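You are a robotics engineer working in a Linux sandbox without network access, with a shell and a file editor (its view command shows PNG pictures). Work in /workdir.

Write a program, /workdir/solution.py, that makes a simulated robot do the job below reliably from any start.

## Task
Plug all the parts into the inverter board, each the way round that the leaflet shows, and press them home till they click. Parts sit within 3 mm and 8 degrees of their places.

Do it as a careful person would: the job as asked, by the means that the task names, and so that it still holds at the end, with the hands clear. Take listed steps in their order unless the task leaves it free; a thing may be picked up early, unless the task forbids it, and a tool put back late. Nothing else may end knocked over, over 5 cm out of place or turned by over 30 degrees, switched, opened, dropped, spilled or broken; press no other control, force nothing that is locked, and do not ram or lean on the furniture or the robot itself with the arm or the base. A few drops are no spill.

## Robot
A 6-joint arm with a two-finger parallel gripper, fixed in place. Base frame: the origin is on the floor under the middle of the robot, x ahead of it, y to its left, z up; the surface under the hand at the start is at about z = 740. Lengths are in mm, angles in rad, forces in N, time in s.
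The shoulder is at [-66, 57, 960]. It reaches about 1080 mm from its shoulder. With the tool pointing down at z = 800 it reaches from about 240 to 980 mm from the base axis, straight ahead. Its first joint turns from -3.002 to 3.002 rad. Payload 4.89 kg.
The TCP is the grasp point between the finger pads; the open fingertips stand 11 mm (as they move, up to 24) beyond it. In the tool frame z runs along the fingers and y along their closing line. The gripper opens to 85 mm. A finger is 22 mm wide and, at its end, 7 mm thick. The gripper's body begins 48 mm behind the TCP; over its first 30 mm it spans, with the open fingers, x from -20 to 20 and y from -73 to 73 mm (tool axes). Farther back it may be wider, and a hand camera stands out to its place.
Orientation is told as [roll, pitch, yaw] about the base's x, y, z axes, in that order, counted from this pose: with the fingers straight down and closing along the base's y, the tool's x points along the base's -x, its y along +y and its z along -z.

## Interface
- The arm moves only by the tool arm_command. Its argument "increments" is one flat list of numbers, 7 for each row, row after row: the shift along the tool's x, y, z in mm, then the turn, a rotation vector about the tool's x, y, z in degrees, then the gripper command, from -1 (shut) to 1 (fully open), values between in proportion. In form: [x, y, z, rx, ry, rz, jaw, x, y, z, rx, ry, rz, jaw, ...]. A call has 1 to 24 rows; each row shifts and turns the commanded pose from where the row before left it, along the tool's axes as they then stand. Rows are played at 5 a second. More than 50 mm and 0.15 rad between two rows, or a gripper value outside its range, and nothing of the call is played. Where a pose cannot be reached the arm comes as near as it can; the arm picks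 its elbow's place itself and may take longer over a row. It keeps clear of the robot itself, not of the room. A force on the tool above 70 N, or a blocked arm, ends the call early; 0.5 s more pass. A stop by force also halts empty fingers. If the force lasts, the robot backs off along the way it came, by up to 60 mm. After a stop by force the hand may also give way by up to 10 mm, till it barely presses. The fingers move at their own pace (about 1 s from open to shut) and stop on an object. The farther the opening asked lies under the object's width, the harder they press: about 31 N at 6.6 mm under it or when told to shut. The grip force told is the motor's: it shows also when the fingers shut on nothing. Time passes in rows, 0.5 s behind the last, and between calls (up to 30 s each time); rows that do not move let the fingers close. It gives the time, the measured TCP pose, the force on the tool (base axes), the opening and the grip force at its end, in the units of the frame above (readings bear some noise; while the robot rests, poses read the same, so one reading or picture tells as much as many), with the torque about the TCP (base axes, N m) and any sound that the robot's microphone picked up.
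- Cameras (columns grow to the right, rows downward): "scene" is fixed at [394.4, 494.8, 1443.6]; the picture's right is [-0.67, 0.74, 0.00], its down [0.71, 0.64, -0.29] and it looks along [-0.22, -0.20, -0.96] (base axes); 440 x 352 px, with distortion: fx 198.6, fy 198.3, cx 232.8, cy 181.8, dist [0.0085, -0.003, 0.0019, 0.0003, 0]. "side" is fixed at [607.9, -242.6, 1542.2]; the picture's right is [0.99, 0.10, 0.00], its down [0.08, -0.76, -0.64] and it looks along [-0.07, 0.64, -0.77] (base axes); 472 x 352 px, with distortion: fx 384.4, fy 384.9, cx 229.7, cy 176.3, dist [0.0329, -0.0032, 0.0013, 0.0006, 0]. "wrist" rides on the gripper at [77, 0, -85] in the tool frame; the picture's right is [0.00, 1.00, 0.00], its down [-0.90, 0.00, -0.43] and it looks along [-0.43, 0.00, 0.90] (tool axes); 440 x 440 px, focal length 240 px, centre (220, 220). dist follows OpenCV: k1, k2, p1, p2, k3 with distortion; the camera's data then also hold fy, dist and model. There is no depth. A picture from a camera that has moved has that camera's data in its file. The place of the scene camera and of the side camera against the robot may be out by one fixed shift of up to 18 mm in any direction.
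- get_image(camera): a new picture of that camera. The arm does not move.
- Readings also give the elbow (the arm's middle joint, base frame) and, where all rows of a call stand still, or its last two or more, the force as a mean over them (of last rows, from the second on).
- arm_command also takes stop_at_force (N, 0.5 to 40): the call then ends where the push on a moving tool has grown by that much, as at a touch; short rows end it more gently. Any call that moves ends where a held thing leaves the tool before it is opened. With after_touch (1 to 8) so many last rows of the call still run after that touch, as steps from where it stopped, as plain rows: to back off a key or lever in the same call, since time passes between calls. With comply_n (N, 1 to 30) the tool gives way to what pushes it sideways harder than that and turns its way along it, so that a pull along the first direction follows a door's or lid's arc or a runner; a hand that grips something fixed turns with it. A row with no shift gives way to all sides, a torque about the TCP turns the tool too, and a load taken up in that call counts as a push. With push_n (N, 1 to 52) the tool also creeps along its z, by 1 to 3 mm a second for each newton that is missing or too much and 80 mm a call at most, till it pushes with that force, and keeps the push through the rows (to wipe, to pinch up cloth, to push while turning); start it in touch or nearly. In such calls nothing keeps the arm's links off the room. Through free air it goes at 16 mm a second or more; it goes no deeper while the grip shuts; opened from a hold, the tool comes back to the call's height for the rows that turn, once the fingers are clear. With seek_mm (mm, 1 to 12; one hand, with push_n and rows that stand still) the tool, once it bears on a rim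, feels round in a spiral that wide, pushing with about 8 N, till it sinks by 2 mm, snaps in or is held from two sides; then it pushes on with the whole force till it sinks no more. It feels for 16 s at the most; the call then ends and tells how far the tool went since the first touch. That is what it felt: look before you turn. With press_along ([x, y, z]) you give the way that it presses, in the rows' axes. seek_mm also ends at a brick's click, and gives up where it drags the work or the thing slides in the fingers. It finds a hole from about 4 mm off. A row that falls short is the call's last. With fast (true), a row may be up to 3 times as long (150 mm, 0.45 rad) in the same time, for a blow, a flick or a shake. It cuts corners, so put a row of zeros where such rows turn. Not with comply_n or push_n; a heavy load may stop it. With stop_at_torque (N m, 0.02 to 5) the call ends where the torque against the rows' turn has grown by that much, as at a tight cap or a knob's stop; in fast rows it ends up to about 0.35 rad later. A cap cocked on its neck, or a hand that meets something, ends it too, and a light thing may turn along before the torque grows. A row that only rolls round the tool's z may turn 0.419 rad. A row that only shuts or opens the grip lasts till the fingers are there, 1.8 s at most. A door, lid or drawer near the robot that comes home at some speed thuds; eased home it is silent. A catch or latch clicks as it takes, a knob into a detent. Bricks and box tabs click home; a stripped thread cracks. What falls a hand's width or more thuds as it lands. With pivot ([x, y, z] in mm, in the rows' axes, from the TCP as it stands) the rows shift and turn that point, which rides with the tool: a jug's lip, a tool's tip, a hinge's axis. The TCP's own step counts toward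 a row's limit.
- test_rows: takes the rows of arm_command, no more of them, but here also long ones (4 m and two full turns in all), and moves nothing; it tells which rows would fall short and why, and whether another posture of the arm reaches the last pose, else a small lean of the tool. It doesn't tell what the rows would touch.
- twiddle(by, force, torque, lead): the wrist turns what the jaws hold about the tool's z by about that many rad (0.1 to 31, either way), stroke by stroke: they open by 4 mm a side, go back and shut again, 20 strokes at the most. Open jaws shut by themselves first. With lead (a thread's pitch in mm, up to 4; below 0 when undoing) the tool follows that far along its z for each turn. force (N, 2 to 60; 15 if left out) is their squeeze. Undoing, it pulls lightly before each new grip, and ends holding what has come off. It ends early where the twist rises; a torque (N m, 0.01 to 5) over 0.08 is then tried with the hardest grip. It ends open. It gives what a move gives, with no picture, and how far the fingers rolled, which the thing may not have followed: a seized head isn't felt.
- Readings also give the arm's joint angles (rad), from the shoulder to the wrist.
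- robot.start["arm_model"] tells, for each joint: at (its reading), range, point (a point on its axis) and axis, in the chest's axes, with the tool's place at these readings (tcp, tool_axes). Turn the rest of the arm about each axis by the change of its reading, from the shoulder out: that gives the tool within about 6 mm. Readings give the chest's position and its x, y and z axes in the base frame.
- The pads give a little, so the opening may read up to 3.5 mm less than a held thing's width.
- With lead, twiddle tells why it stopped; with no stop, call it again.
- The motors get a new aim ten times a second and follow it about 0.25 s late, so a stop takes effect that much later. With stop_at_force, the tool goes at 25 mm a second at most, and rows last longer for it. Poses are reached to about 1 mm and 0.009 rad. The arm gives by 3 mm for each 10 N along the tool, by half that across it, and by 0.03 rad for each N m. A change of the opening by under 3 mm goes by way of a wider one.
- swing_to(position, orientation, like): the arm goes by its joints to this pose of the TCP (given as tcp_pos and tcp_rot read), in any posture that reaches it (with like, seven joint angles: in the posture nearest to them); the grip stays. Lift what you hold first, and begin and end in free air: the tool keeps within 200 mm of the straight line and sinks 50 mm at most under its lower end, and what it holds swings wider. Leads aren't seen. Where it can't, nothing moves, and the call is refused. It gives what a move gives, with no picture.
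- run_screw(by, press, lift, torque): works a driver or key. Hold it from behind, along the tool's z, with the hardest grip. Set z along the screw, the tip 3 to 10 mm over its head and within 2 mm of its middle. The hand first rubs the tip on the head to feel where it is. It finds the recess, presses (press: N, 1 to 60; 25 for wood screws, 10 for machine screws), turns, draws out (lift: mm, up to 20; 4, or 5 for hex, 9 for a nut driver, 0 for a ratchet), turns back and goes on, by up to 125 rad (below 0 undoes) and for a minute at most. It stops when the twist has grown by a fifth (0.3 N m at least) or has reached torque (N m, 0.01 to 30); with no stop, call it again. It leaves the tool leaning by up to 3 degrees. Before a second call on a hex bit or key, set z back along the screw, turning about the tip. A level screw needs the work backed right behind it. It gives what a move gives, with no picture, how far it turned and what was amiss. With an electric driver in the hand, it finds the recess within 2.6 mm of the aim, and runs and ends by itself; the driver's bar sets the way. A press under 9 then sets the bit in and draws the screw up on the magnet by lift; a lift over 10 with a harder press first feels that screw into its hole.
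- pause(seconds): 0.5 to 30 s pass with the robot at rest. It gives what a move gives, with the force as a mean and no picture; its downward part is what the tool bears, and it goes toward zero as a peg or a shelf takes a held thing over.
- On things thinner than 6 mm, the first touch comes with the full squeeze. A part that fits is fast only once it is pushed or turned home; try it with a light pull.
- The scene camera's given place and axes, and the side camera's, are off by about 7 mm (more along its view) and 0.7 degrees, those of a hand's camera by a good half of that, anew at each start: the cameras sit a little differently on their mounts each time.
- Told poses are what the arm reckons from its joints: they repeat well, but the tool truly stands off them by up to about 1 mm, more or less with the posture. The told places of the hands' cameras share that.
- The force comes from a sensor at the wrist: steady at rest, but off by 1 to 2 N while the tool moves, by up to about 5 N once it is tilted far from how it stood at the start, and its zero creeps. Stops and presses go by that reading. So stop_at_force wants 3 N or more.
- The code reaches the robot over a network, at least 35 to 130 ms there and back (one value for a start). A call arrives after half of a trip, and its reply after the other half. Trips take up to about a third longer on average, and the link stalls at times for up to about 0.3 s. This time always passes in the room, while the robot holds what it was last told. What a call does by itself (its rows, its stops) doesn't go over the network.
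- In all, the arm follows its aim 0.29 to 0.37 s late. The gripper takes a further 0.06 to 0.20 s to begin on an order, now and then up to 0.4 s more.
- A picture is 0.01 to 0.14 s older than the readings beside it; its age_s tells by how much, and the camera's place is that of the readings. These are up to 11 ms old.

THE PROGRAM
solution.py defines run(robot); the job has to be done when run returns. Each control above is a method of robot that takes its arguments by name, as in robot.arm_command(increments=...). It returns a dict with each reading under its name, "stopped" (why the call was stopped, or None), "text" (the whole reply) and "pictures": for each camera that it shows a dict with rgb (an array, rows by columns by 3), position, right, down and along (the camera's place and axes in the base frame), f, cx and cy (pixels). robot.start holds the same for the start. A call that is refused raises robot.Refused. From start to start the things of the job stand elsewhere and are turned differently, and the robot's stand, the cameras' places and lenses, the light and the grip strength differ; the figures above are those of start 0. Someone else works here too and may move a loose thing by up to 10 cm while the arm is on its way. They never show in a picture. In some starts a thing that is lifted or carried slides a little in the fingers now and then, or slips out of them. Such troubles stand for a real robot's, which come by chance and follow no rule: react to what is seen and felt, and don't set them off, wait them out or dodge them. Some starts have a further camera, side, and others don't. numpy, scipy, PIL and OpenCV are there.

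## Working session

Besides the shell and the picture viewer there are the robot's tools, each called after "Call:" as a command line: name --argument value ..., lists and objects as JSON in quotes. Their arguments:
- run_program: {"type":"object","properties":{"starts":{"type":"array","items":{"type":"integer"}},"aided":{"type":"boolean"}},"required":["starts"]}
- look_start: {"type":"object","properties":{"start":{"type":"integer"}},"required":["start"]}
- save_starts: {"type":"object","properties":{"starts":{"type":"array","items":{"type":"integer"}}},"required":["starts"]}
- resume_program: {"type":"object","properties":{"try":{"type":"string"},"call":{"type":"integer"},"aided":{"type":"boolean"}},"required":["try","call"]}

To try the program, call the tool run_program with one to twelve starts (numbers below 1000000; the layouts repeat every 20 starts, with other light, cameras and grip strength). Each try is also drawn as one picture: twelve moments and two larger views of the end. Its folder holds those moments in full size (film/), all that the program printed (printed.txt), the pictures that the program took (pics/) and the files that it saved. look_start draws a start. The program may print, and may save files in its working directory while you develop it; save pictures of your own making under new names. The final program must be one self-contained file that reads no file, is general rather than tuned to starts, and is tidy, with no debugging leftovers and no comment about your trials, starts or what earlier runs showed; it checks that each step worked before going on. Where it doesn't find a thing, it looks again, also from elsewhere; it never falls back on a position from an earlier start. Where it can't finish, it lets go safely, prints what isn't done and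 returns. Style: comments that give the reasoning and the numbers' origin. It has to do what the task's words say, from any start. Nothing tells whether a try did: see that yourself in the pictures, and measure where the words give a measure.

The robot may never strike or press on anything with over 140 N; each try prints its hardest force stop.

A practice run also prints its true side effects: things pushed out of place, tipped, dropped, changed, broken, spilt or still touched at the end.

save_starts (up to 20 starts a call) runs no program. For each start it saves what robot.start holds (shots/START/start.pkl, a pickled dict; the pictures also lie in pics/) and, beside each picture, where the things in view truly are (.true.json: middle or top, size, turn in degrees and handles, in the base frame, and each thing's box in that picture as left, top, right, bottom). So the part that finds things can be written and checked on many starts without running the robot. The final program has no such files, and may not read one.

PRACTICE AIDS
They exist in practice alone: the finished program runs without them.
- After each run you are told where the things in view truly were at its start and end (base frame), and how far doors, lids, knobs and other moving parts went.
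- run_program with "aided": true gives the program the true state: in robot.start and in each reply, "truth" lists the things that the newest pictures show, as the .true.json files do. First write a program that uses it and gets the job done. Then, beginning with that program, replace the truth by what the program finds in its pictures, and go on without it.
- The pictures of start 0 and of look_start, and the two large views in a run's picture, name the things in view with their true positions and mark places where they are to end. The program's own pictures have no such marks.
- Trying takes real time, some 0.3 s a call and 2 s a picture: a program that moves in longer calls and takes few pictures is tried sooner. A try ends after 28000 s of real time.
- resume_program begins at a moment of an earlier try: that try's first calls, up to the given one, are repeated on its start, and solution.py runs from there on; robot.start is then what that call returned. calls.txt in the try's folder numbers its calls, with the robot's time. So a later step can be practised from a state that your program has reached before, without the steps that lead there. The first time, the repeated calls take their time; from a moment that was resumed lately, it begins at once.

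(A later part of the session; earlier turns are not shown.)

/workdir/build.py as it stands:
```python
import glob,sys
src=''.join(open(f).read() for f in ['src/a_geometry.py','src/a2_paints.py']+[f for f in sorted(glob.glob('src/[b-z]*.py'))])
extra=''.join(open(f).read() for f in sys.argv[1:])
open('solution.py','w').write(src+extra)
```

```bash
cd /workdir; cat src/h_arm.py src/k_job.py
```

```text
# ======================================================================================
# Driving the arm
# ======================================================================================

ROW_LENGTH, ROW_TURN, ROWS_A_CALL = 46.0, 8.2, 24  # just under the robot's limits; mm, degrees


class Trouble(Exception):
    """A step did not work. The job looks again and tries anew."""


def rows_between(A, B, length=ROW_LENGTH):
    """Poses on the straight way from A to B, with B but without A."""
    distance, angle = apart(A, B)
    count = max(1, math.ceil(max(distance / length, angle / ROW_TURN)))
    return [between(A, B, (i + 1) / count) for i in range(count)]


class Arm:
    """Takes and tells poses in the board's frame.

    The robot adds each row to the pose it was last told, which it does not tell back, and from
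    which the tool may lag by a millimetre of friction or more under load. So that pose is kept
    here, as the aim.
    """

    def __init__(self, robot, calibration):
        self.robot, self.calibration, self.clicked = robot, calibration, False
        self.note(robot.start)
        self.commanded, self.opening = self.measured, min(self.width, FULL_OPENING)

    def note(self, reply):
        R = Rotation.from_euler("xyz", reply["tcp_rot"]).as_matrix() @ TOOL_DOWN
        self.measured, self.width = pose(R, reply["tcp_pos"]), reply["gripper_width"]
        self.base_force = np.array(reply["ft_force"], float)
        self.time, self.text = reply["t"], reply["text"]
        self.clicked |= "snap" in str(reply.get("heard"))

    @property
    def tool(self):
        return inverse(self.calibration.board) @ self.measured

    @property
    def aim(self):
        return inverse(self.calibration.board) @ self.commanded

    @property
    def force(self):
        return self.base_force @ self.calibration.board[:3, :3]

    def play(self, poses, **options):
        """Runs through the poses, one a row. Tells why the robot stopped early, or None."""
        jaw = float(np.clip(2 * self.opening / FULL_OPENING - 1, -1, 1))
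        for first in range(0, len(poses), ROWS_A_CALL):
            rows, last = [], self.commanded
            for T in poses[first:first + ROWS_A_CALL]:
                T = self.calibration.board @ T
                step, last = inverse(last) @ T, T
                rows += [*step[:3, 3].tolist(), *np.degrees(rotvec(step[:3, :3])).tolist(), jaw]
            try:
                reply = self.robot.arm_command(increments=rows, **options)
            except self.robot.Refused as refusal:
                raise Trouble(f"the robot refused a move ({refusal})") from refusal
            self.note(reply)
            self.commanded = last
            if reply["stopped"] or "push_n" in options:
                # The robot has chosen its own place. A turn that was done still stands.
                turned = apart(last, self.measured)[1] < 1.5
                self.commanded = pose((last if turned else self.measured)[:3, :3], self.measured[:3, 3])
                return reply["stopped"]
        return None

    def travel(self, poses):
        """Runs through free air, and comes to rest so that a picture can be taken."""
        stopped = self.play([*poses, poses[-1], poses[-1]])
        distance, angle = apart(self.commanded, self.measured)
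        # At rest in free air the tool shows where the aim truly is, but for friction.
        self.commanded = between(self.commanded, self.measured, 1 if distance > 2 or angle > 1 else 0.3)
        if stopped or distance > 8 or angle > 4:
            raise Trouble(f"the arm did not get there ({stopped or 'it fell short'})")

    def move(self, T, length=ROW_LENGTH):
        self.travel(rows_between(self.aim, T, length))

    def feel_toward(self, T, force, speed):
        """Goes straight toward T, at speed mm a second, till it feels the force. True if it did."""
        poses = rows_between(self.aim, T, speed / 5)
        stopped = self.play([*poses, T], stop_at_force=force)
        if stopped and "as much as was asked" not in stopped:
            raise Trouble(f"the arm stopped ({stopped})")
        return stopped is not None

    def aim_for(self, T, tool):
        """The aim that takes the tool, now seen at tool, to T in spite of the joints' friction.

        About half of the lag that friction has left stays over a small move.
        """
        return shifted(T, np.clip((self.aim[:3, 3] - tool[:3, 3]) / 2, -1, 1))

    def set_opening(self, opening):
        self.opening = opening
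        self.play([self.aim])

    def picture(self, camera="wrist"):
        reply = self.robot.get_image(camera=camera)
        self.clicked |= "snap" in str(reply.get("heard"))
        return reply["pictures"][camera]

    def view(self):
        return View(self.picture(), self.width, self.calibration)


# ======================================================================================
# The job
# ======================================================================================

SQUEEZE = 8.0  # asking for this much under a part's width gives the full grip
TOUCH = 5.0  # N; well over the sensor's error in motion
PUSH, HARD_PUSH = 19.0, 30.0  # N; the parts click at 10 to 14 N, more when they go in askew
CLICK_TRAVEL = 3.0  # from where a socket's catch begins to bear till the part is home
EMPTY = 5.0  # fingers that shut farther than this hold no part
LIGHT_PULL = 7.0  # N; a part that has not clicked comes out with less
HOVER = 45.0  # pins this far over a socket or a nest are over all that stands round it
# Coloured parts first: once they are accounted for, they can't be taken for the dark ones.
SEARCH_ORDER = sorted(KINDS, key=lambda kind: (kind.paint == "black", kind.paint == "navy"))
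SURVEY_POINTS = np.array([(-340, 20, 10.0), (0, 150, 10), (340, 20, 10)])
LOOKOUTS = np.array([(x, y, 10.0) for x in (-380, 0, 380) for y in (-170, 110)])


class Part:
    def __init__(self, kind, T):
        self.kind, self.pose, self.home, self.troubles = kind, T, False, 0

    @property
    def middle(self):
        return place(self.pose, self.kind.shape.middle)


class Job:
    def __init__(self, robot):
        self.robot, self.calibration = robot, Calibration()
        self.arm, self.rng = Arm(robot, self.calibration), np.random.default_rng(0)
        self.parts = []
        self.held, self.grip = None, None  # the part in the hand, and its pose in the tool's frame
        self.last_seen = []  # where parts were that have gone
        self.refuted = []  # parts that close views did not bear out
        self.mishaps = []  # tool poses at which a step has failed

    # ---- What is where ----

    def placed(self, *without):
        return [(part.kind.shape, part.pose) for part in self.parts if part not in (*without, self.held)]

    def room(self, *without):
        return Room(self.calibration, self.placed(*without), self.mishaps)

    def loose(self, kind=None):
        return [part for part in self.parts if not part.home and kind in (None, part.kind)]

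    def missing(self, kind):
        return len(kind.seats) - sum(part.kind is kind for part in self.parts)

    def any_missing(self):
        return any(map(self.missing, KINDS))

    def forget(self, part):
        self.parts.remove(part)
        self.last_seen.append(part.middle)

    def vacant(self, poses, part, *without):
        """Those poses into which a part can be lowered without meeting another."""
        others = Blocks([(TABLE_SHAPE, pose()), *self.placed(part, *without)])
        skin = part.kind.shape.skin(3.5)[0][:, :3]
        return [T for T in poses
                if min(others.gaps(place(T, skin) + height * Z, 0, 3).min() for height in (8, 25, HOVER)) > 2]

    def seats_for(self, part, *without):
        return both_ways(self.vacant(part.kind.seats, part, *without), part.kind.reversible)

    def nests_for(self, part):
        return both_ways(self.vacant(part.kind.nests, part), not part.kind.keyed)

    # ---- Getting about, and looking ----

    def load(self):
        return place(self.grip, self.held.kind.shape.corners) if self.held else None

    def opening(self):
        return self.arm.width if self.held else self.arm.opening

    def go(self, goal):
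        route = self.room().route(self.arm.aim, goal, self.opening(), self.load())
        if route is None:
            raise Trouble("there is no clear way")
        self.arm.travel(route)

    def look(self, point, distances, merit, *at):
        """Goes to a good viewpoint for a point, or for the part there, and takes a view."""
        unknown = [(ON_BOARD, pose())] * self.any_missing()
        room = Room(self.calibration, self.placed() + unknown)
        for farther in (1, 1.3, 1.7):
            poses = self.room(*at).viewpoints(self.arm.tool, point, np.multiply(distances, farther), merit, self.rng)
            for T in itertools.islice(poses, 25):
                route = room.route(self.arm.aim, T, FULL_OPENING)
                if route:
                    self.arm.travel(route)
                    return self.arm.view()
        raise Trouble("there is nowhere to look from")

    def look_round(self, point, distances, count):
        views = []
        for _ in range(count):
            views.append(self.look(point, distances, lambda _, toward: novelty(toward, point, views) + 3 * toward[:, 2]))
        return views

    def survey(self):
        return [view for point in SURVEY_POINTS for view in self.look_round(point, (320, 380), 2)]

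    def find_board(self):
        """Finds the board from afar; where that fails, again with the hand raised and turned."""
        arm, pictures = self.arm, self.robot.start["pictures"]
        first = arm.measured
        for degrees in (0, 70, -70, 140):
            self.calibration.board = pose()
            T = pose(turn(Z, degrees) @ first[:3, :3], first[:3, 3] + 80 * Z)
            if degrees and joints_for(T) is not None:
                arm.move(shifted(arm.aim, (T[2, 3] - arm.aim[2, 3]) * Z))
                arm.move(T)
                pictures = {camera: arm.picture(camera) for camera in pictures}
            self.calibration.board, match = board_roughly(pictures.values(), (200, 0), 1300, 10, range(0, 360, 5))
            # The board matches by 0.7 to 0.85.
            views = self.calibrate_on_board() if match > 0.5 else []
            log('rough', match)
            if views:
                return views
        raise Trouble("the board was not found")

    def calibrate_on_board(self):
        """Looks from above, then from all round. Gives the views, or none if the board does not fit them."""
        calibration, middle = self.calibration, np.array([0, 0, 45.0])
        views = [self.look(middle + 40 * Y, (400, 440), lambda axes, toward: 8 * toward[:, 2] + np.abs(axes[:, 0, 1]))]
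        headings = heading(calibration.board[:3, 0]) + np.arange(-7, 8)
        calibration.board, match = board_roughly([views[0].picture], calibration.board[:2, 3], 560, 4, headings)
        views[0].settle()
        met = calibrate(views, calibration, [20, 6, 3, 0])
        # About 0.7 of the edges are met where the board is, and 0.25 by chance.
        if met < 0.35:
            return []

        def unlike(axes, toward):
            """Turned far from the views before, and tilted by about 30 degrees."""
            turned = np.min([angles_to(axes, view.tool[:3, :3]) for view in views], axis=0)
            return turned / 70 - 1.5 * np.abs(axes[:, 2, 2] + 0.85) + toward[:, 2]

        for _ in range(5):
            views.append(self.look(middle, (210, 270), unlike))
        met2 = calibrate(views, calibration, [10, 5, 2, 0, 0, 0])
        log('board', np.array([match, met, met2]), calibration.board[:3, 3], twist_between(pose(), calibration.mount_error) * np.repeat([1, 57.3], 3))
        return views if met2 > 0.45 else []

    def take_stock(self, views):
        """Drops the loose parts that the views show to have gone, and adds those that are missing."""
        def sight(point, known, within=np.inf):
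            nearest = sorted((view for view in views if view.shows(point[None])[0] and
                              np.linalg.norm(view.eye - point) < within),
                             key=lambda view: np.linalg.norm(view.eye - point))
            return Sight(nearest[:4], known, point, self.rng)

        for part in self.loose():
            if sight(part.middle, self.placed(part), 420).denies(part.kind.shape, part.pose):
                log('  gone', part.kind.name, part.middle)
                self.forget(part)
        for kind in SEARCH_ORDER:
            if not self.missing(kind):
                continue
            known = self.placed()
            points = [*likely_places(kind, views, known, self.missing(kind) + 3)]
            if "card" in kind.name:
                points = [place(nest, kind.shape.middle) for nest in kind.nests] + points
            fits = [Fit(kind, sight(point, known)) for point in points]
            for fit in sorted(fits, key=lambda fit: -fit.strength):
                part = Part(kind, fit.pose)
                if (self.missing(kind) and fit.strength > 1.0 and
                        not any(np.linalg.norm(part.middle - other.middle) < 18 for other in self.parts) and
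                        not any(other.kind is kind and np.linalg.norm(part.middle - other.middle) < 18 and fit.strength < 1.5
                                for other in self.refuted)):
                    self.parts.append(part)
                    log('  found', kind.name, part.middle, part.pose[2, :3], np.array([fit.strength, fit.fitting, fit.gain, fit.edges_met]))

    def search(self):
        """Looks for the missing parts: first where they were, then all over the table."""
        here = self.arm.tool[:3, 3]
        points = [*self.last_seen[::-1], *sorted(LOOKOUTS, key=lambda point: np.linalg.norm(point - here))]
        self.last_seen = []
        for point in points:
            if self.any_missing():
                self.take_stock(self.look_round(point, (250, 330), 3))

    def inspect(self, part):
        """Takes close views of a part till its pose, and which way round it is, are sure."""
        kind, views, fit, misses = part.kind, [], None, 0

        def merit(_, toward):
            return novelty(toward, part.middle, views) + (2 * telling(kind, fit.pose, fit.rival, toward) if fit else 0)

        for _ in range(9):
            views.append(self.look(part.middle, (160, 200), merit, part))
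            known = self.placed(part)
            if len(views) > 1 and Sight(views[-1:], known, part.middle, self.rng).denies(kind.shape, part.pose):
                log('  denied')
                views = views[-1:]  # it has been moved since the views before
            fit = Fit(kind, Sight(views, known, part.middle, self.rng), [part.pose])
            log('  fit', len(views), place(fit.pose, kind.shape.middle), fit.pose[2, :3], 'dbt,lead,str', np.array([fit.doubt, fit.lead, fit.strength]))
< truncated lines 315-383 >
...m.view()
        T = held_pose(part.kind, view, self.placed(), view.tool @ self.grip, self.rng)
        if T is None or self.arm.width < EMPTY:
            raise Trouble(f"the {part.kind.name} is not in the hand as it was")
        self.grip, part.pose = inverse(view.tool) @ T, T
        return view

    def slack_at(self, goal):
        """The best slack for letting go at a goal with the present grip, and the gap that it leaves."""
        gaps = [min(slack, goal.clearance(inverse(self.grip), self.arm.width, slack)) for slack in SLACKS]
        return SLACKS[np.argmax(gaps)], max(gaps)

    def line_up(self, goal):
        """Brings the pins to just over their holes. Gives the part's pose when it is fully in."""
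        arm, part, target = self.arm, self.held, goal.pose
        over = (part.kind.pin_length + 3) * Z
        for _ in range(4):
            if self.slack_at(goal)[1] < 0.3:
                raise Trouble(f"the {part.kind.name} has slid, and the fingers no longer fit beside it")
            if arm.feel_toward(shifted(target, over) @ inverse(self.grip), TOUCH, 25):
                log('  touched early', (arm.tool @ self.grip)[2, 3] - target[2, 3] - part.kind.pin_length)
                arm.move(shifted(arm.aim, 4 * Z))
            view = self.check_grip()
            shift = board_shift(view, self.placed() + [(part.kind.shape, part.pose)], goal.pose[:3, 3])
            target = shifted(goal.pose, shift)
            off, angle = apart(part.pose, shifted(target, over))
            log('  lined up', 'shift', shift, 'off', twist_between(shifted(target, over), part.pose) * np.repeat([1, 57.3], 3), 'aim-tool', (arm.aim - view.tool)[:3, 3])
            if off < 3.5 and angle < 4:
                arm.move(arm.aim_for(shifted(target, over) @ inverse(self.grip), view.tool))
                return target
        raise Trouble(f"the {part.kind.name} could not be lined up")

    def height_over(self, target):
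        return (self.arm.tool @ self.grip)[2, 3] - target[2, 3]

    def feel_in(self, target, force):
        """Feels round for the holes, and pushes on into them."""
        arm = self.arm
        stopped = arm.play([arm.aim], push_n=force, seek_mm=4, press_along=(-arm.aim[2, :3]).tolist())
        log('  seek', stopped[:90] if stopped else None, arm.clicked, twist_between(target, arm.tool @ self.grip) * np.repeat([1, 57.3], 3), arm.force)
        arm.play([arm.tool])

    def push_till_click(self):
        """Pushes step by step: under a long hard push the part would be driven up between the pads."""
        arm = self.arm
        before = arm.tool @ self.grip
        # The arm gives by 0.3 to 0.6 mm for each newton, so these come to 30 N or more.
        for step in (7, 4, 4, 4):
            arm.feel_toward(shifted(arm.aim, -step * Z), HARD_PUSH, 10)
            log('  pushed', arm.clicked, -self.height_over(before), arm.force)
            if arm.clicked or arm.force[2] > HARD_PUSH or self.height_over(before) < -CLICK_TRAVEL - 2:
                break
        arm.play([arm.tool])
        if not arm.clicked:
            # Then the part has stayed where it was, and the fingers have slid down it.
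            self.grip = inverse(arm.tool) @ shifted(arm.tool @ self.grip, -self.height_over(before) * Z)

    def push_in(self, target, clicks):
        """Puts the pins into their holes; in a socket it pushes on to the click. True if it went home."""
        arm, entered = self.arm, self.held.kind.pin_length - 2.5
        arm.clicked = False
        log('  before touch', twist_between(target, arm.tool @ self.grip) * np.repeat([1, 57.3], 3))
        # So far that it touches also if the part sits higher in the hand than it seems to.
        touched = arm.feel_toward(shifted(arm.aim, -(self.height_over(target) + 9) * Z), TOUCH + 1, 10)
        log('  touch', touched, arm.clicked, twist_between(target, arm.tool @ self.grip) * np.repeat([1, 57.3], 3), arm.force)
        if not clicks:
            if self.height_over(target) > entered:
                self.feel_in(target, TOUCH + 4)
            return self.height_over(target) < entered
        if not arm.clicked and self.height_over(target) > entered:
            self.feel_in(target, PUSH)
        if not arm.clicked and self.height_over(target) < entered:
            self.push_till_click()
        return arm.clicked

    def put_in(self, goal):
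        """Puts the held part into a seat or a nest."""
        arm, part = self.arm, self.held
        pins = part.kind.pin_length
        self.go(shifted(goal.pose, (pins + HOVER) * Z) @ inverse(self.grip))
        self.check_grip()
        for attempt in range(3):
            target = self.line_up(goal)
            if self.push_in(target, goal.use == "seat"):
                part.home = goal.use == "seat"
                break
            # With its pins in but no click, it is let go and then pressed with the fingertips.
            self.check_grip()
            log('  not in', twist_between(target, part.pose) * np.repeat([1, 57.3], 3))
            if attempt and stands_in(part.pose, [target], pins - 2, 4) is not None:
                break
            if arm.feel_toward(shifted(arm.aim, (pins + 6 + target[2, 3] - part.pose[2, 3]) * Z), LIGHT_PULL, 8):
                log('  holds')
                break
            self.check_grip()
        else:
            raise Trouble(f"the {part.kind.name} would not go in")
        self.let_go(goal)

    def lay_down(self, goal):
        arm = self.arm
        self.go(shifted(goal.pose, (HOVER + 10) * Z) @ inverse(self.grip))
        self.check_grip()
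        if arm.feel_toward(shifted(goal.pose, 12 * Z) @ inverse(self.grip), TOUCH, 25):
            arm.move(shifted(arm.aim, 10 * Z))
            raise Trouble("something lies where the part was to be laid")
        arm.feel_toward(shifted(arm.aim, -18 * Z), TOUCH - 1, 8)
        log('  laid', twist_between(goal.pose, arm.tool @ self.grip)[:3])
        self.let_go(goal)

    def let_go(self, goal):
        arm, part, width = self.arm, self.held, self.arm.width
        arm.set_opening(width + 2 * self.slack_at(goal)[0])
        self.held, part.pose = None, goal.pose
        arm.move(stand_off(part.kind, part.pose, arm.aim, width), 8)
        self.withdraw()

    def withdraw(self):
        """Takes the empty hand straight up over everything, and opens it."""
        self.arm.move(self.room().raised(self.arm.aim, 110, self.arm.opening), 25)
        self.arm.set_opening(FULL_OPENING)

    def press_home(self, part, seat):
        """Presses with the shut fingertips on a part that stands in its socket."""
        arm, kind = self.arm, part.kind
        room, top = self.room(part), place(seat, kind.height * Z)
        # The fingers shut along the board, so that both tips bear on a card's upper edge.
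        tools = [pose(turn(Z, yaw) @ TOOL_DOWN, top + fingertip(0) * Z) for yaw in (90, -90, 0, 180)]
        tool = max(tools, key=lambda T: min(*room.gaps([T], 0), 5))
        arm.set_opening(0)
        self.go(shifted(tool, (kind.pin_length + 10) * Z))
        arm.clicked = False
        arm.feel_toward(shifted(tool, -(3 + 0.4 * HARD_PUSH) * Z), HARD_PUSH, 8)
        log('  pressed', arm.clicked, twist_between(tool, arm.tool)[:3])
        part.home = arm.clicked or arm.tool[2, 3] - tool[2, 3] < 1.5
        if part.home:
            part.pose = seat
        self.withdraw()

    def set_aside(self):
        """Puts the held part down with the grip that it has: in a nest, lying, or else as it is."""
        part, room = self.held, self.room()
        spot = free_spots(room, part.middle + self.rng.normal(0, 300, 3))[0]
        as_it_is = turned_poses(part.kind, part.pose, spot)
        for use, poses in (("nest", self.nests_for(part)), ("floor", lying_poses(part.kind, spot)), ("floor", as_it_is)):
            goals = [Stop(room, part.kind, T, use) for T in poses]
            goals = [goal for goal in goals if self.slack_at(goal)[1] > 0.5]
            if goals:
                goal = max(goals, key=lambda goal: -(goal.pose @ inverse(self.grip))[2, 2])
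                try:
                    return self.put_in(goal) if use == "nest" else self.lay_down(goal)
                except Trouble as trouble:
                    if not self.still_held():
                        raise trouble
        raise Trouble(f"there is nowhere to put the {part.kind.name}")

    def still_held(self):
        """Lets the fingers shut as far as they can. If they are empty, the part is lost."""
        if self.held:
            self.arm.play([self.arm.aim] * 3)
            if self.arm.width < EMPTY:
                self.held.pose = self.arm.tool @ self.grip
                self.held.pose[2, 3] = floor_under(self.held.middle)
                self.forget(self.held)
                self.held = None
        return self.held is not None

    def recover(self):
        """Ends with the hand empty, open and over everything."""
        for _ in range(3):
            try:
                if self.still_held():
                    self.set_aside()
                return self.withdraw()
            except Trouble as trouble:
                print(f"While clearing up: {trouble}.")

    # ---- The steps ----

    def carry(self, part, move):
        log('  plan', move.goal.use, move.goal.pose[:3, 3], round(move.cost, 1), move.width, move.slacks, 'lean', np.degrees(np.arccos([-(T @ move.hold)[2, 2] - 1e-9 for T in (part.pose, move.goal.pose)])).round())
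        start = part.pose
        try:
            self.pick_up(part, move)
            if move.goal.use == "floor":
                self.lay_down(move.goal)
            else:
                self.put_in(move.goal)
        except Trouble:
            self.mishaps += [T @ move.hold for T in (start, move.goal.pose)[:1 + bool(self.held)]]
            raise

    def nudge(self, part):
        """Slides a part that can't be gripped to a freer place. It is then looked for anew."""
        arm = self.arm
        push = plan_nudge(self.room(part), part.kind, part.pose, self.rng)
        if push is None:
            raise Trouble(f"the fingers can't get at the {part.kind.name}")
        start, end = push
        log('  nudge', start[:3, 3], (end - start)[:3, 3], start[:3, 2])
        self.mishaps.append(start)
        arm.set_opening(0)
        self.go(self.room().raised(start, place(part.pose, part.kind.shape.corners)[:, 2].max() + 12, 0))
        self.reach_down(start)
        touched = arm.feel_toward(end, 2 * TOUCH, 25)
        log('  nudged', touched, (arm.tool - start)[:3, 3])
        part.pose = shifted(part.pose, (arm.tool - start)[:3, 3] * (1, 1, 0))
        self.forget(part)
        arm.move(shifted(arm.aim, 3 * unit((start - end)[:3, 3])))
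        self.withdraw()

    def plan(self, part, *without):
        return plan_move(self.room(part, *without), part.kind, part.pose, self.seats_for(part, *without),
                         self.nests_for(part))

    def make_room(self, part):
        """Moves away a loose part that keeps the hand from this one or its seat; or else this one."""
        places = np.array([part.middle, *[seat[:3, 3] for seat in part.kind.seats]])
        near = [other for other in self.loose()
                if other is not part and np.linalg.norm(places - other.middle, axis=1).min() < 110]
        culprit = part
        if near and self.plan(part, *near).goal:
            near.sort(key=lambda other: np.linalg.norm(places - other.middle, axis=1).min())
            culprit = next((other for other in near if self.plan(part, other).goal), near[0])
            self.inspect(culprit)
        move = plan_removal(self.room(culprit), culprit.kind, culprit.pose, self.nests_for(culprit), part.middle)
        return self.carry(culprit, move) if move.goal else self.nudge(culprit)

    def advance(self, kind):
        """Takes one part of a kind a step toward its seat."""
        if self.any_missing():
            self.search()
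        if not self.loose(kind):
            raise Trouble(f"a {kind.name} is missing")
        # One that lies on the board is in the way; one on its side needs the most room to go in.
        part = min(self.loose(kind), key=lambda part: (part.troubles, floor_under(part.middle) < PCB_TOP, part.pose[2, 2] > 0.7,
                                                       np.linalg.norm(part.middle - self.arm.tool[:3, 3])))
        try:
            self.inspect(part)
            seat = stands_in(part.pose, self.seats_for(part), kind.pin_length - 1.5, 8)
            if seat is not None:
                return self.press_home(part, seat)
            move = self.plan(part)
            return self.carry(part, move) if move.goal else self.make_room(part)
        except Trouble:
            part.troubles += 1
            raise

    def left(self, kind):
        return len(kind.seats) - sum(part.home for part in self.parts if part.kind is kind)

    def plug_in(self, kind):
        failures = 0
        for _ in range(10 + 4 * len(kind.seats)):
            if not self.left(kind):
                return
            try:
                log(kind.name, round(self.arm.time))
                if failures and failures % 3 == 0:
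                    # Things may no longer be where they are thought to be.
                    self.take_stock(self.survey())
                self.advance(kind)
                failures = 0
            except Trouble as trouble:
                print(f"{kind.name}: {trouble}; looking again.")
                failures += 1
                self.recover()

    def all_home(self):
        """Looks over the board. A part that does not show in its seat has to be found again."""
        views = self.look_round(np.array([0, 0, 50.0]), (220, 260), 3)
        for part in [part for part in self.parts if part.home]:
            sight = Sight(views, self.placed(part), part.middle, self.rng)
            log('  final', part.kind.name, np.array(sight.support(part.kind.shape, part.pose)), sight.merits(part.kind, np.array(both_ways([part.pose]))))
            if sight.denies(part.kind.shape, part.pose):
                self.forget(part)
        return not any(map(self.left, KINDS))

    def work(self):
        views = self.find_board() + self.survey()
        balance_colours(views, self.calibration)
        self.take_stock(views)
        for _ in range(2):
            for kind in KINDS:
                self.plug_in(kind)
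            if self.all_home():
                break

    def run(self):
        try:
            self.work()
        except Trouble as trouble:
            print(f"Giving up: {trouble}.")
        undone = [f"{self.left(kind)} x {kind.name}" for kind in KINDS if self.left(kind)]
        print("Not plugged in: " + ", ".join(undone) if undone else "All parts are plugged in.", round(self.arm.time))


def run(robot):
    np.set_printoptions(suppress=True, precision=1, linewidth=250, formatter={'float': lambda v: '%.2f' % v if abs(v) < 3 else '%.1f' % v if abs(v) < 100 else '%.0f' % v})
    Job(robot).run()
```

```bash
cd /workdir; sed -n 200,275p src/k_job.py; cat rec.py stress.py
```

```text
                views = views[-1:]  # it has been moved since the views before
            fit = Fit(kind, Sight(views, known, part.middle, self.rng), [part.pose])
            log('  fit', len(views), place(fit.pose, kind.shape.middle), fit.pose[2, :3], 'dbt,lead,str', np.array([fit.doubt, fit.lead, fit.strength]))
            if fit.strength < 1.0:
                misses += 1
            elif len(views) > 1:
                part.pose = fit.pose
                if len(views) >= 3 and fit.doubt < 0.35 and fit.lead > 80:
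                    break
            if misses == 2:
                self.forget(part)
                self.refuted.append(part)
                raise Trouble(f"the {kind.name} is not where it was")
        self.check_neighbours(part, views)

    def check_neighbours(self, part, views):
        for other in self.loose():
            if other is not part and np.linalg.norm(other.middle - part.middle) < 130:
                sight = Sight(views, self.placed(other), other.middle, self.rng)
                fit = Fit(other.kind, sight, [other.pose])
                if fit.strength > 1.2 and fit.doubt < 0.6:
                    other.pose = fit.pose
                elif sight.denies(other.kind.shape, other.pose):
                    self.forget(other)
                    raise Trouble(f"the {other.kind.name} beside it is not where it was")

    # ---- Handling ----

    def reach_down(self, tool):
        """Lowers the fingers beside a part. A stop at speed may be a mere jolt, so it tries again slowly."""
        arm = self.arm
        for speed in (25, 8):
            touched = arm.feel_toward(tool, TOUCH, speed)
            log('  at part', touched, twist_between(tool, arm.tool)[:3])
            if apart(arm.tool, tool)[0] < 2.5:
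                return
        if apart(arm.tool, tool)[0] > 3.5:
            raise Trouble("the fingers met something on the way down")

    def pick_up(self, part, move):
        arm, kind = self.arm, part.kind
        opening = move.width + 2 * move.slacks[0]
        arm.set_opening(opening)
        self.go(stand_off(kind, part.pose, part.pose @ move.hold, move.width))
        # A last look shows that it is still there, and where as this posture of the arm sees it.
        view = arm.view()
        sight = Sight([view], self.placed(part), part.middle, self.rng)
        belief = part.pose, np.diag(np.repeat([0.8, np.radians(1)], 3) ** -2)
        T, _, edges_met = sight.sharpen(kind.shape, part.pose, belief)
        seen, fitting, gain = sight.support(kind.shape, T)
        log('  last look', twist_between(part.pose, T, kind.shape.middle) * np.repeat([1, 57.3], 3), np.array([edges_met, fitting, gain]))
        if seen > 150 and fitting + gain + edges_met < 0.8:
            raise Trouble(f"the {kind.name} has moved")
        tool = T @ move.hold
        arm.move(arm.aim_for(stand_off(kind, T, tool, move.width), view.tool))
        self.reach_down(arm.aim_for(tool, arm.tool))
        grip = inverse(arm.tool) @ T
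        arm.set_opening(max(move.width - SQUEEZE, 0))
        width = arm.width
        log('  width', arm.width, move.width, arm.force)
        if not -4 < width - move.width < 3:
            arm.set_opening(opening)
            raise Trouble(f"the fingers shut at {width:.0f} mm, not on the {kind.name}")
        # The pads have centred and squared the part. Told to shut, they grip it hardest.
        planned = inverse(move.hold)
        self.held, self.grip = part, shifted(planned, twist_between(planned, grip, kind.shape.middle)[:3] * (1, 0, 1))
        arm.set_opening(0)
        arm.move(shifted(arm.aim, (kind.pin_length + 10) * Z), 6)

    def check_grip(self):
        """Takes a view, and finds in it how the part sits in the hand."""
        part, view = self.held, self.arm.view()
        T = held_pose(part.kind, view, self.placed(), view.tool @ self.grip, self.rng)
        if T is None or self.arm.width < EMPTY:
            raise Trouble(f"the {part.kind.name} is not in the hand as it was")
        self.grip, part.pose = inverse(view.tool) @ T, T


# ---- dev recorder ----
import pickle, io, contextlib
NM={'round capacitor':'capacitor','black relay':'relay','yellow fuse':'fuse'}
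EP=[]; STATE={'n':0,'truth':None}; SH={id(k.shape):i for i,k in enumerate(KINDS)}
class Proxy:
    def __init__(s,r): s.r=r; s.start=r.start; s.Refused=r.Refused
    def arm_command(s,**k):
        STATE['n']+=1; rep=s.r.arm_command(**k)
        EP.append(('call',STATE['n'],{a:b for a,b in k.items()},{a:b for a,b in rep.items() if a not in('pictures',)}))
        if rep.get('heard') and 'snap' not in str(rep['heard']): log('      HEARD',rep['heard'])
        return rep
    def get_image(s,**k):
        STATE['n']+=1; rep=s.r.get_image(**k); STATE['truth']=rep.get('truth')
        for p in rep['pictures'].values(): p['n']=STATE['n']
        EP.append(('pic',STATE['n'],rep.get('truth'))); return rep
def pl(things): return [(SH[id(s)],T) for s,T in things]
def vs(views): return [(v.picture['n'],v.opening) for v in views]
def truth_err(kind,T,c):
    m=place(c.board@T,kind.shape.middle)+(0,0,748-c.board[2,3]); ts=[t for t in STATE['truth'] or [] if NM.get(t['name'],t['name'])==kind.name]
    if not ts: return 'no truth'
    t=min(ts,key=lambda t:np.linalg.norm(t['centre']-m))
    return '%s tilt %s/%.0f'%((t['centre']-m)@c.board[:3,:3],t.get('tilt'),np.degrees(np.arccos(np.clip(T[2,2],-1,1))))
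_Sight=Sight.__init__
def _s(self,views,known,point,rng,radius=70,held=False):
    _Sight(self,views,known,point,rng,radius,held); self.rec=(vs(views),pl(known),point)
Sight.__init__=_s
_Fit=Fit.__init__
def _f(self,kind,sight,hints=()):
    _Fit(self,kind,sight,hints); EP.append(('fit',STATE['n'],KINDS.index(kind),sight.rec,list(hints),dict(vars(self))))
Fit.__init__=_f
_held=held_pose
def held_pose(kind,view,known,expected,rng):
    T=_held(kind,view,known,expected,rng); EP.append(('held',STATE['n'],KINDS.index(kind),vs([view]),pl(known),expected,T))
    log('      #%d truth-expected'%STATE['n'],truth_err(kind,expected,view.calibration),'' if T is None else '| -result '+truth_err(kind,T,view.calibration)); return T
_insp=Job.inspect
def _i(self,part):
    _insp(self,part); log('      #%d truth-inspected'%STATE['n'],truth_err(part.kind,part.pose,self.calibration))
Job.inspect=_i
_run=run
def run(robot):
    job=None; buf=io.StringIO()
    np.set_printoptions(suppress=True,precision=1,linewidth=250,formatter={'float':lambda v:'%.2f'%v if abs(v)<3 else '%.1f'%v if abs(v)<100 else '%.0f'%v})
    try:
        with contextlib.redirect_stdout(buf):
            job=Job(Proxy(robot)); job.run()
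    finally:
        open('log.txt','w').write(buf.getvalue()); pickle.dump((EP,dict(vars(job.calibration)) if job else None),open('ep.pkl','wb'))
        L=buf.getvalue().splitlines(); print(sum('again' in l for l in L),'troubles;',L[-1])


# ---- dev stress: drops parts on purpose ----
SR=np.random.default_rng(); DROPPED=set(); P_DROP,P_NOPUSH=0.45,0.12
_put=Job.put_in
def _p(self,goal):
    key=(self.held.kind.name,tuple(goal.pose[:2,3]))
    if goal.use=='seat' and key not in DROPPED and SR.random()<P_DROP:
        DROPPED.add(key); arm=self.arm
        T=shifted(goal.pose,(self.held.kind.pin_length+HOVER)*Z)@inverse(self.grip)
        route=self.room().route(arm.aim,T,self.opening(),self.load())
        if route:
            over=[i for i,R in enumerate(route) if np.abs((R@self.grip)[:2,3]/(150,100)).max()<1]
            i=SR.choice(over) if over and SR.random()<0.75 else SR.integers(len(route))
            arm.travel(route[:i+1]); w=arm.width
            log('DROP',(arm.tool@self.grip)[:3,3]); arm.set_opening(min(w+8,85)); arm.play([arm.aim]*3); arm.set_opening(0) if arm.width<w+20 else None
            raise Trouble('dropped on purpose')
    return _put(self,goal)
Job.put_in=_p
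_pc=Job.push_till_click
def _c(self):
    if SR.random()<P_NOPUSH or getattr(self,'nopush',None) is self.held: self.nopush=self.held; log('NOPUSH'); return
    _pc(self)
Job.push_till_click=_c
```

```bash
cd /workdir; python3 build.py rec.py
```

```text
(no output)
```

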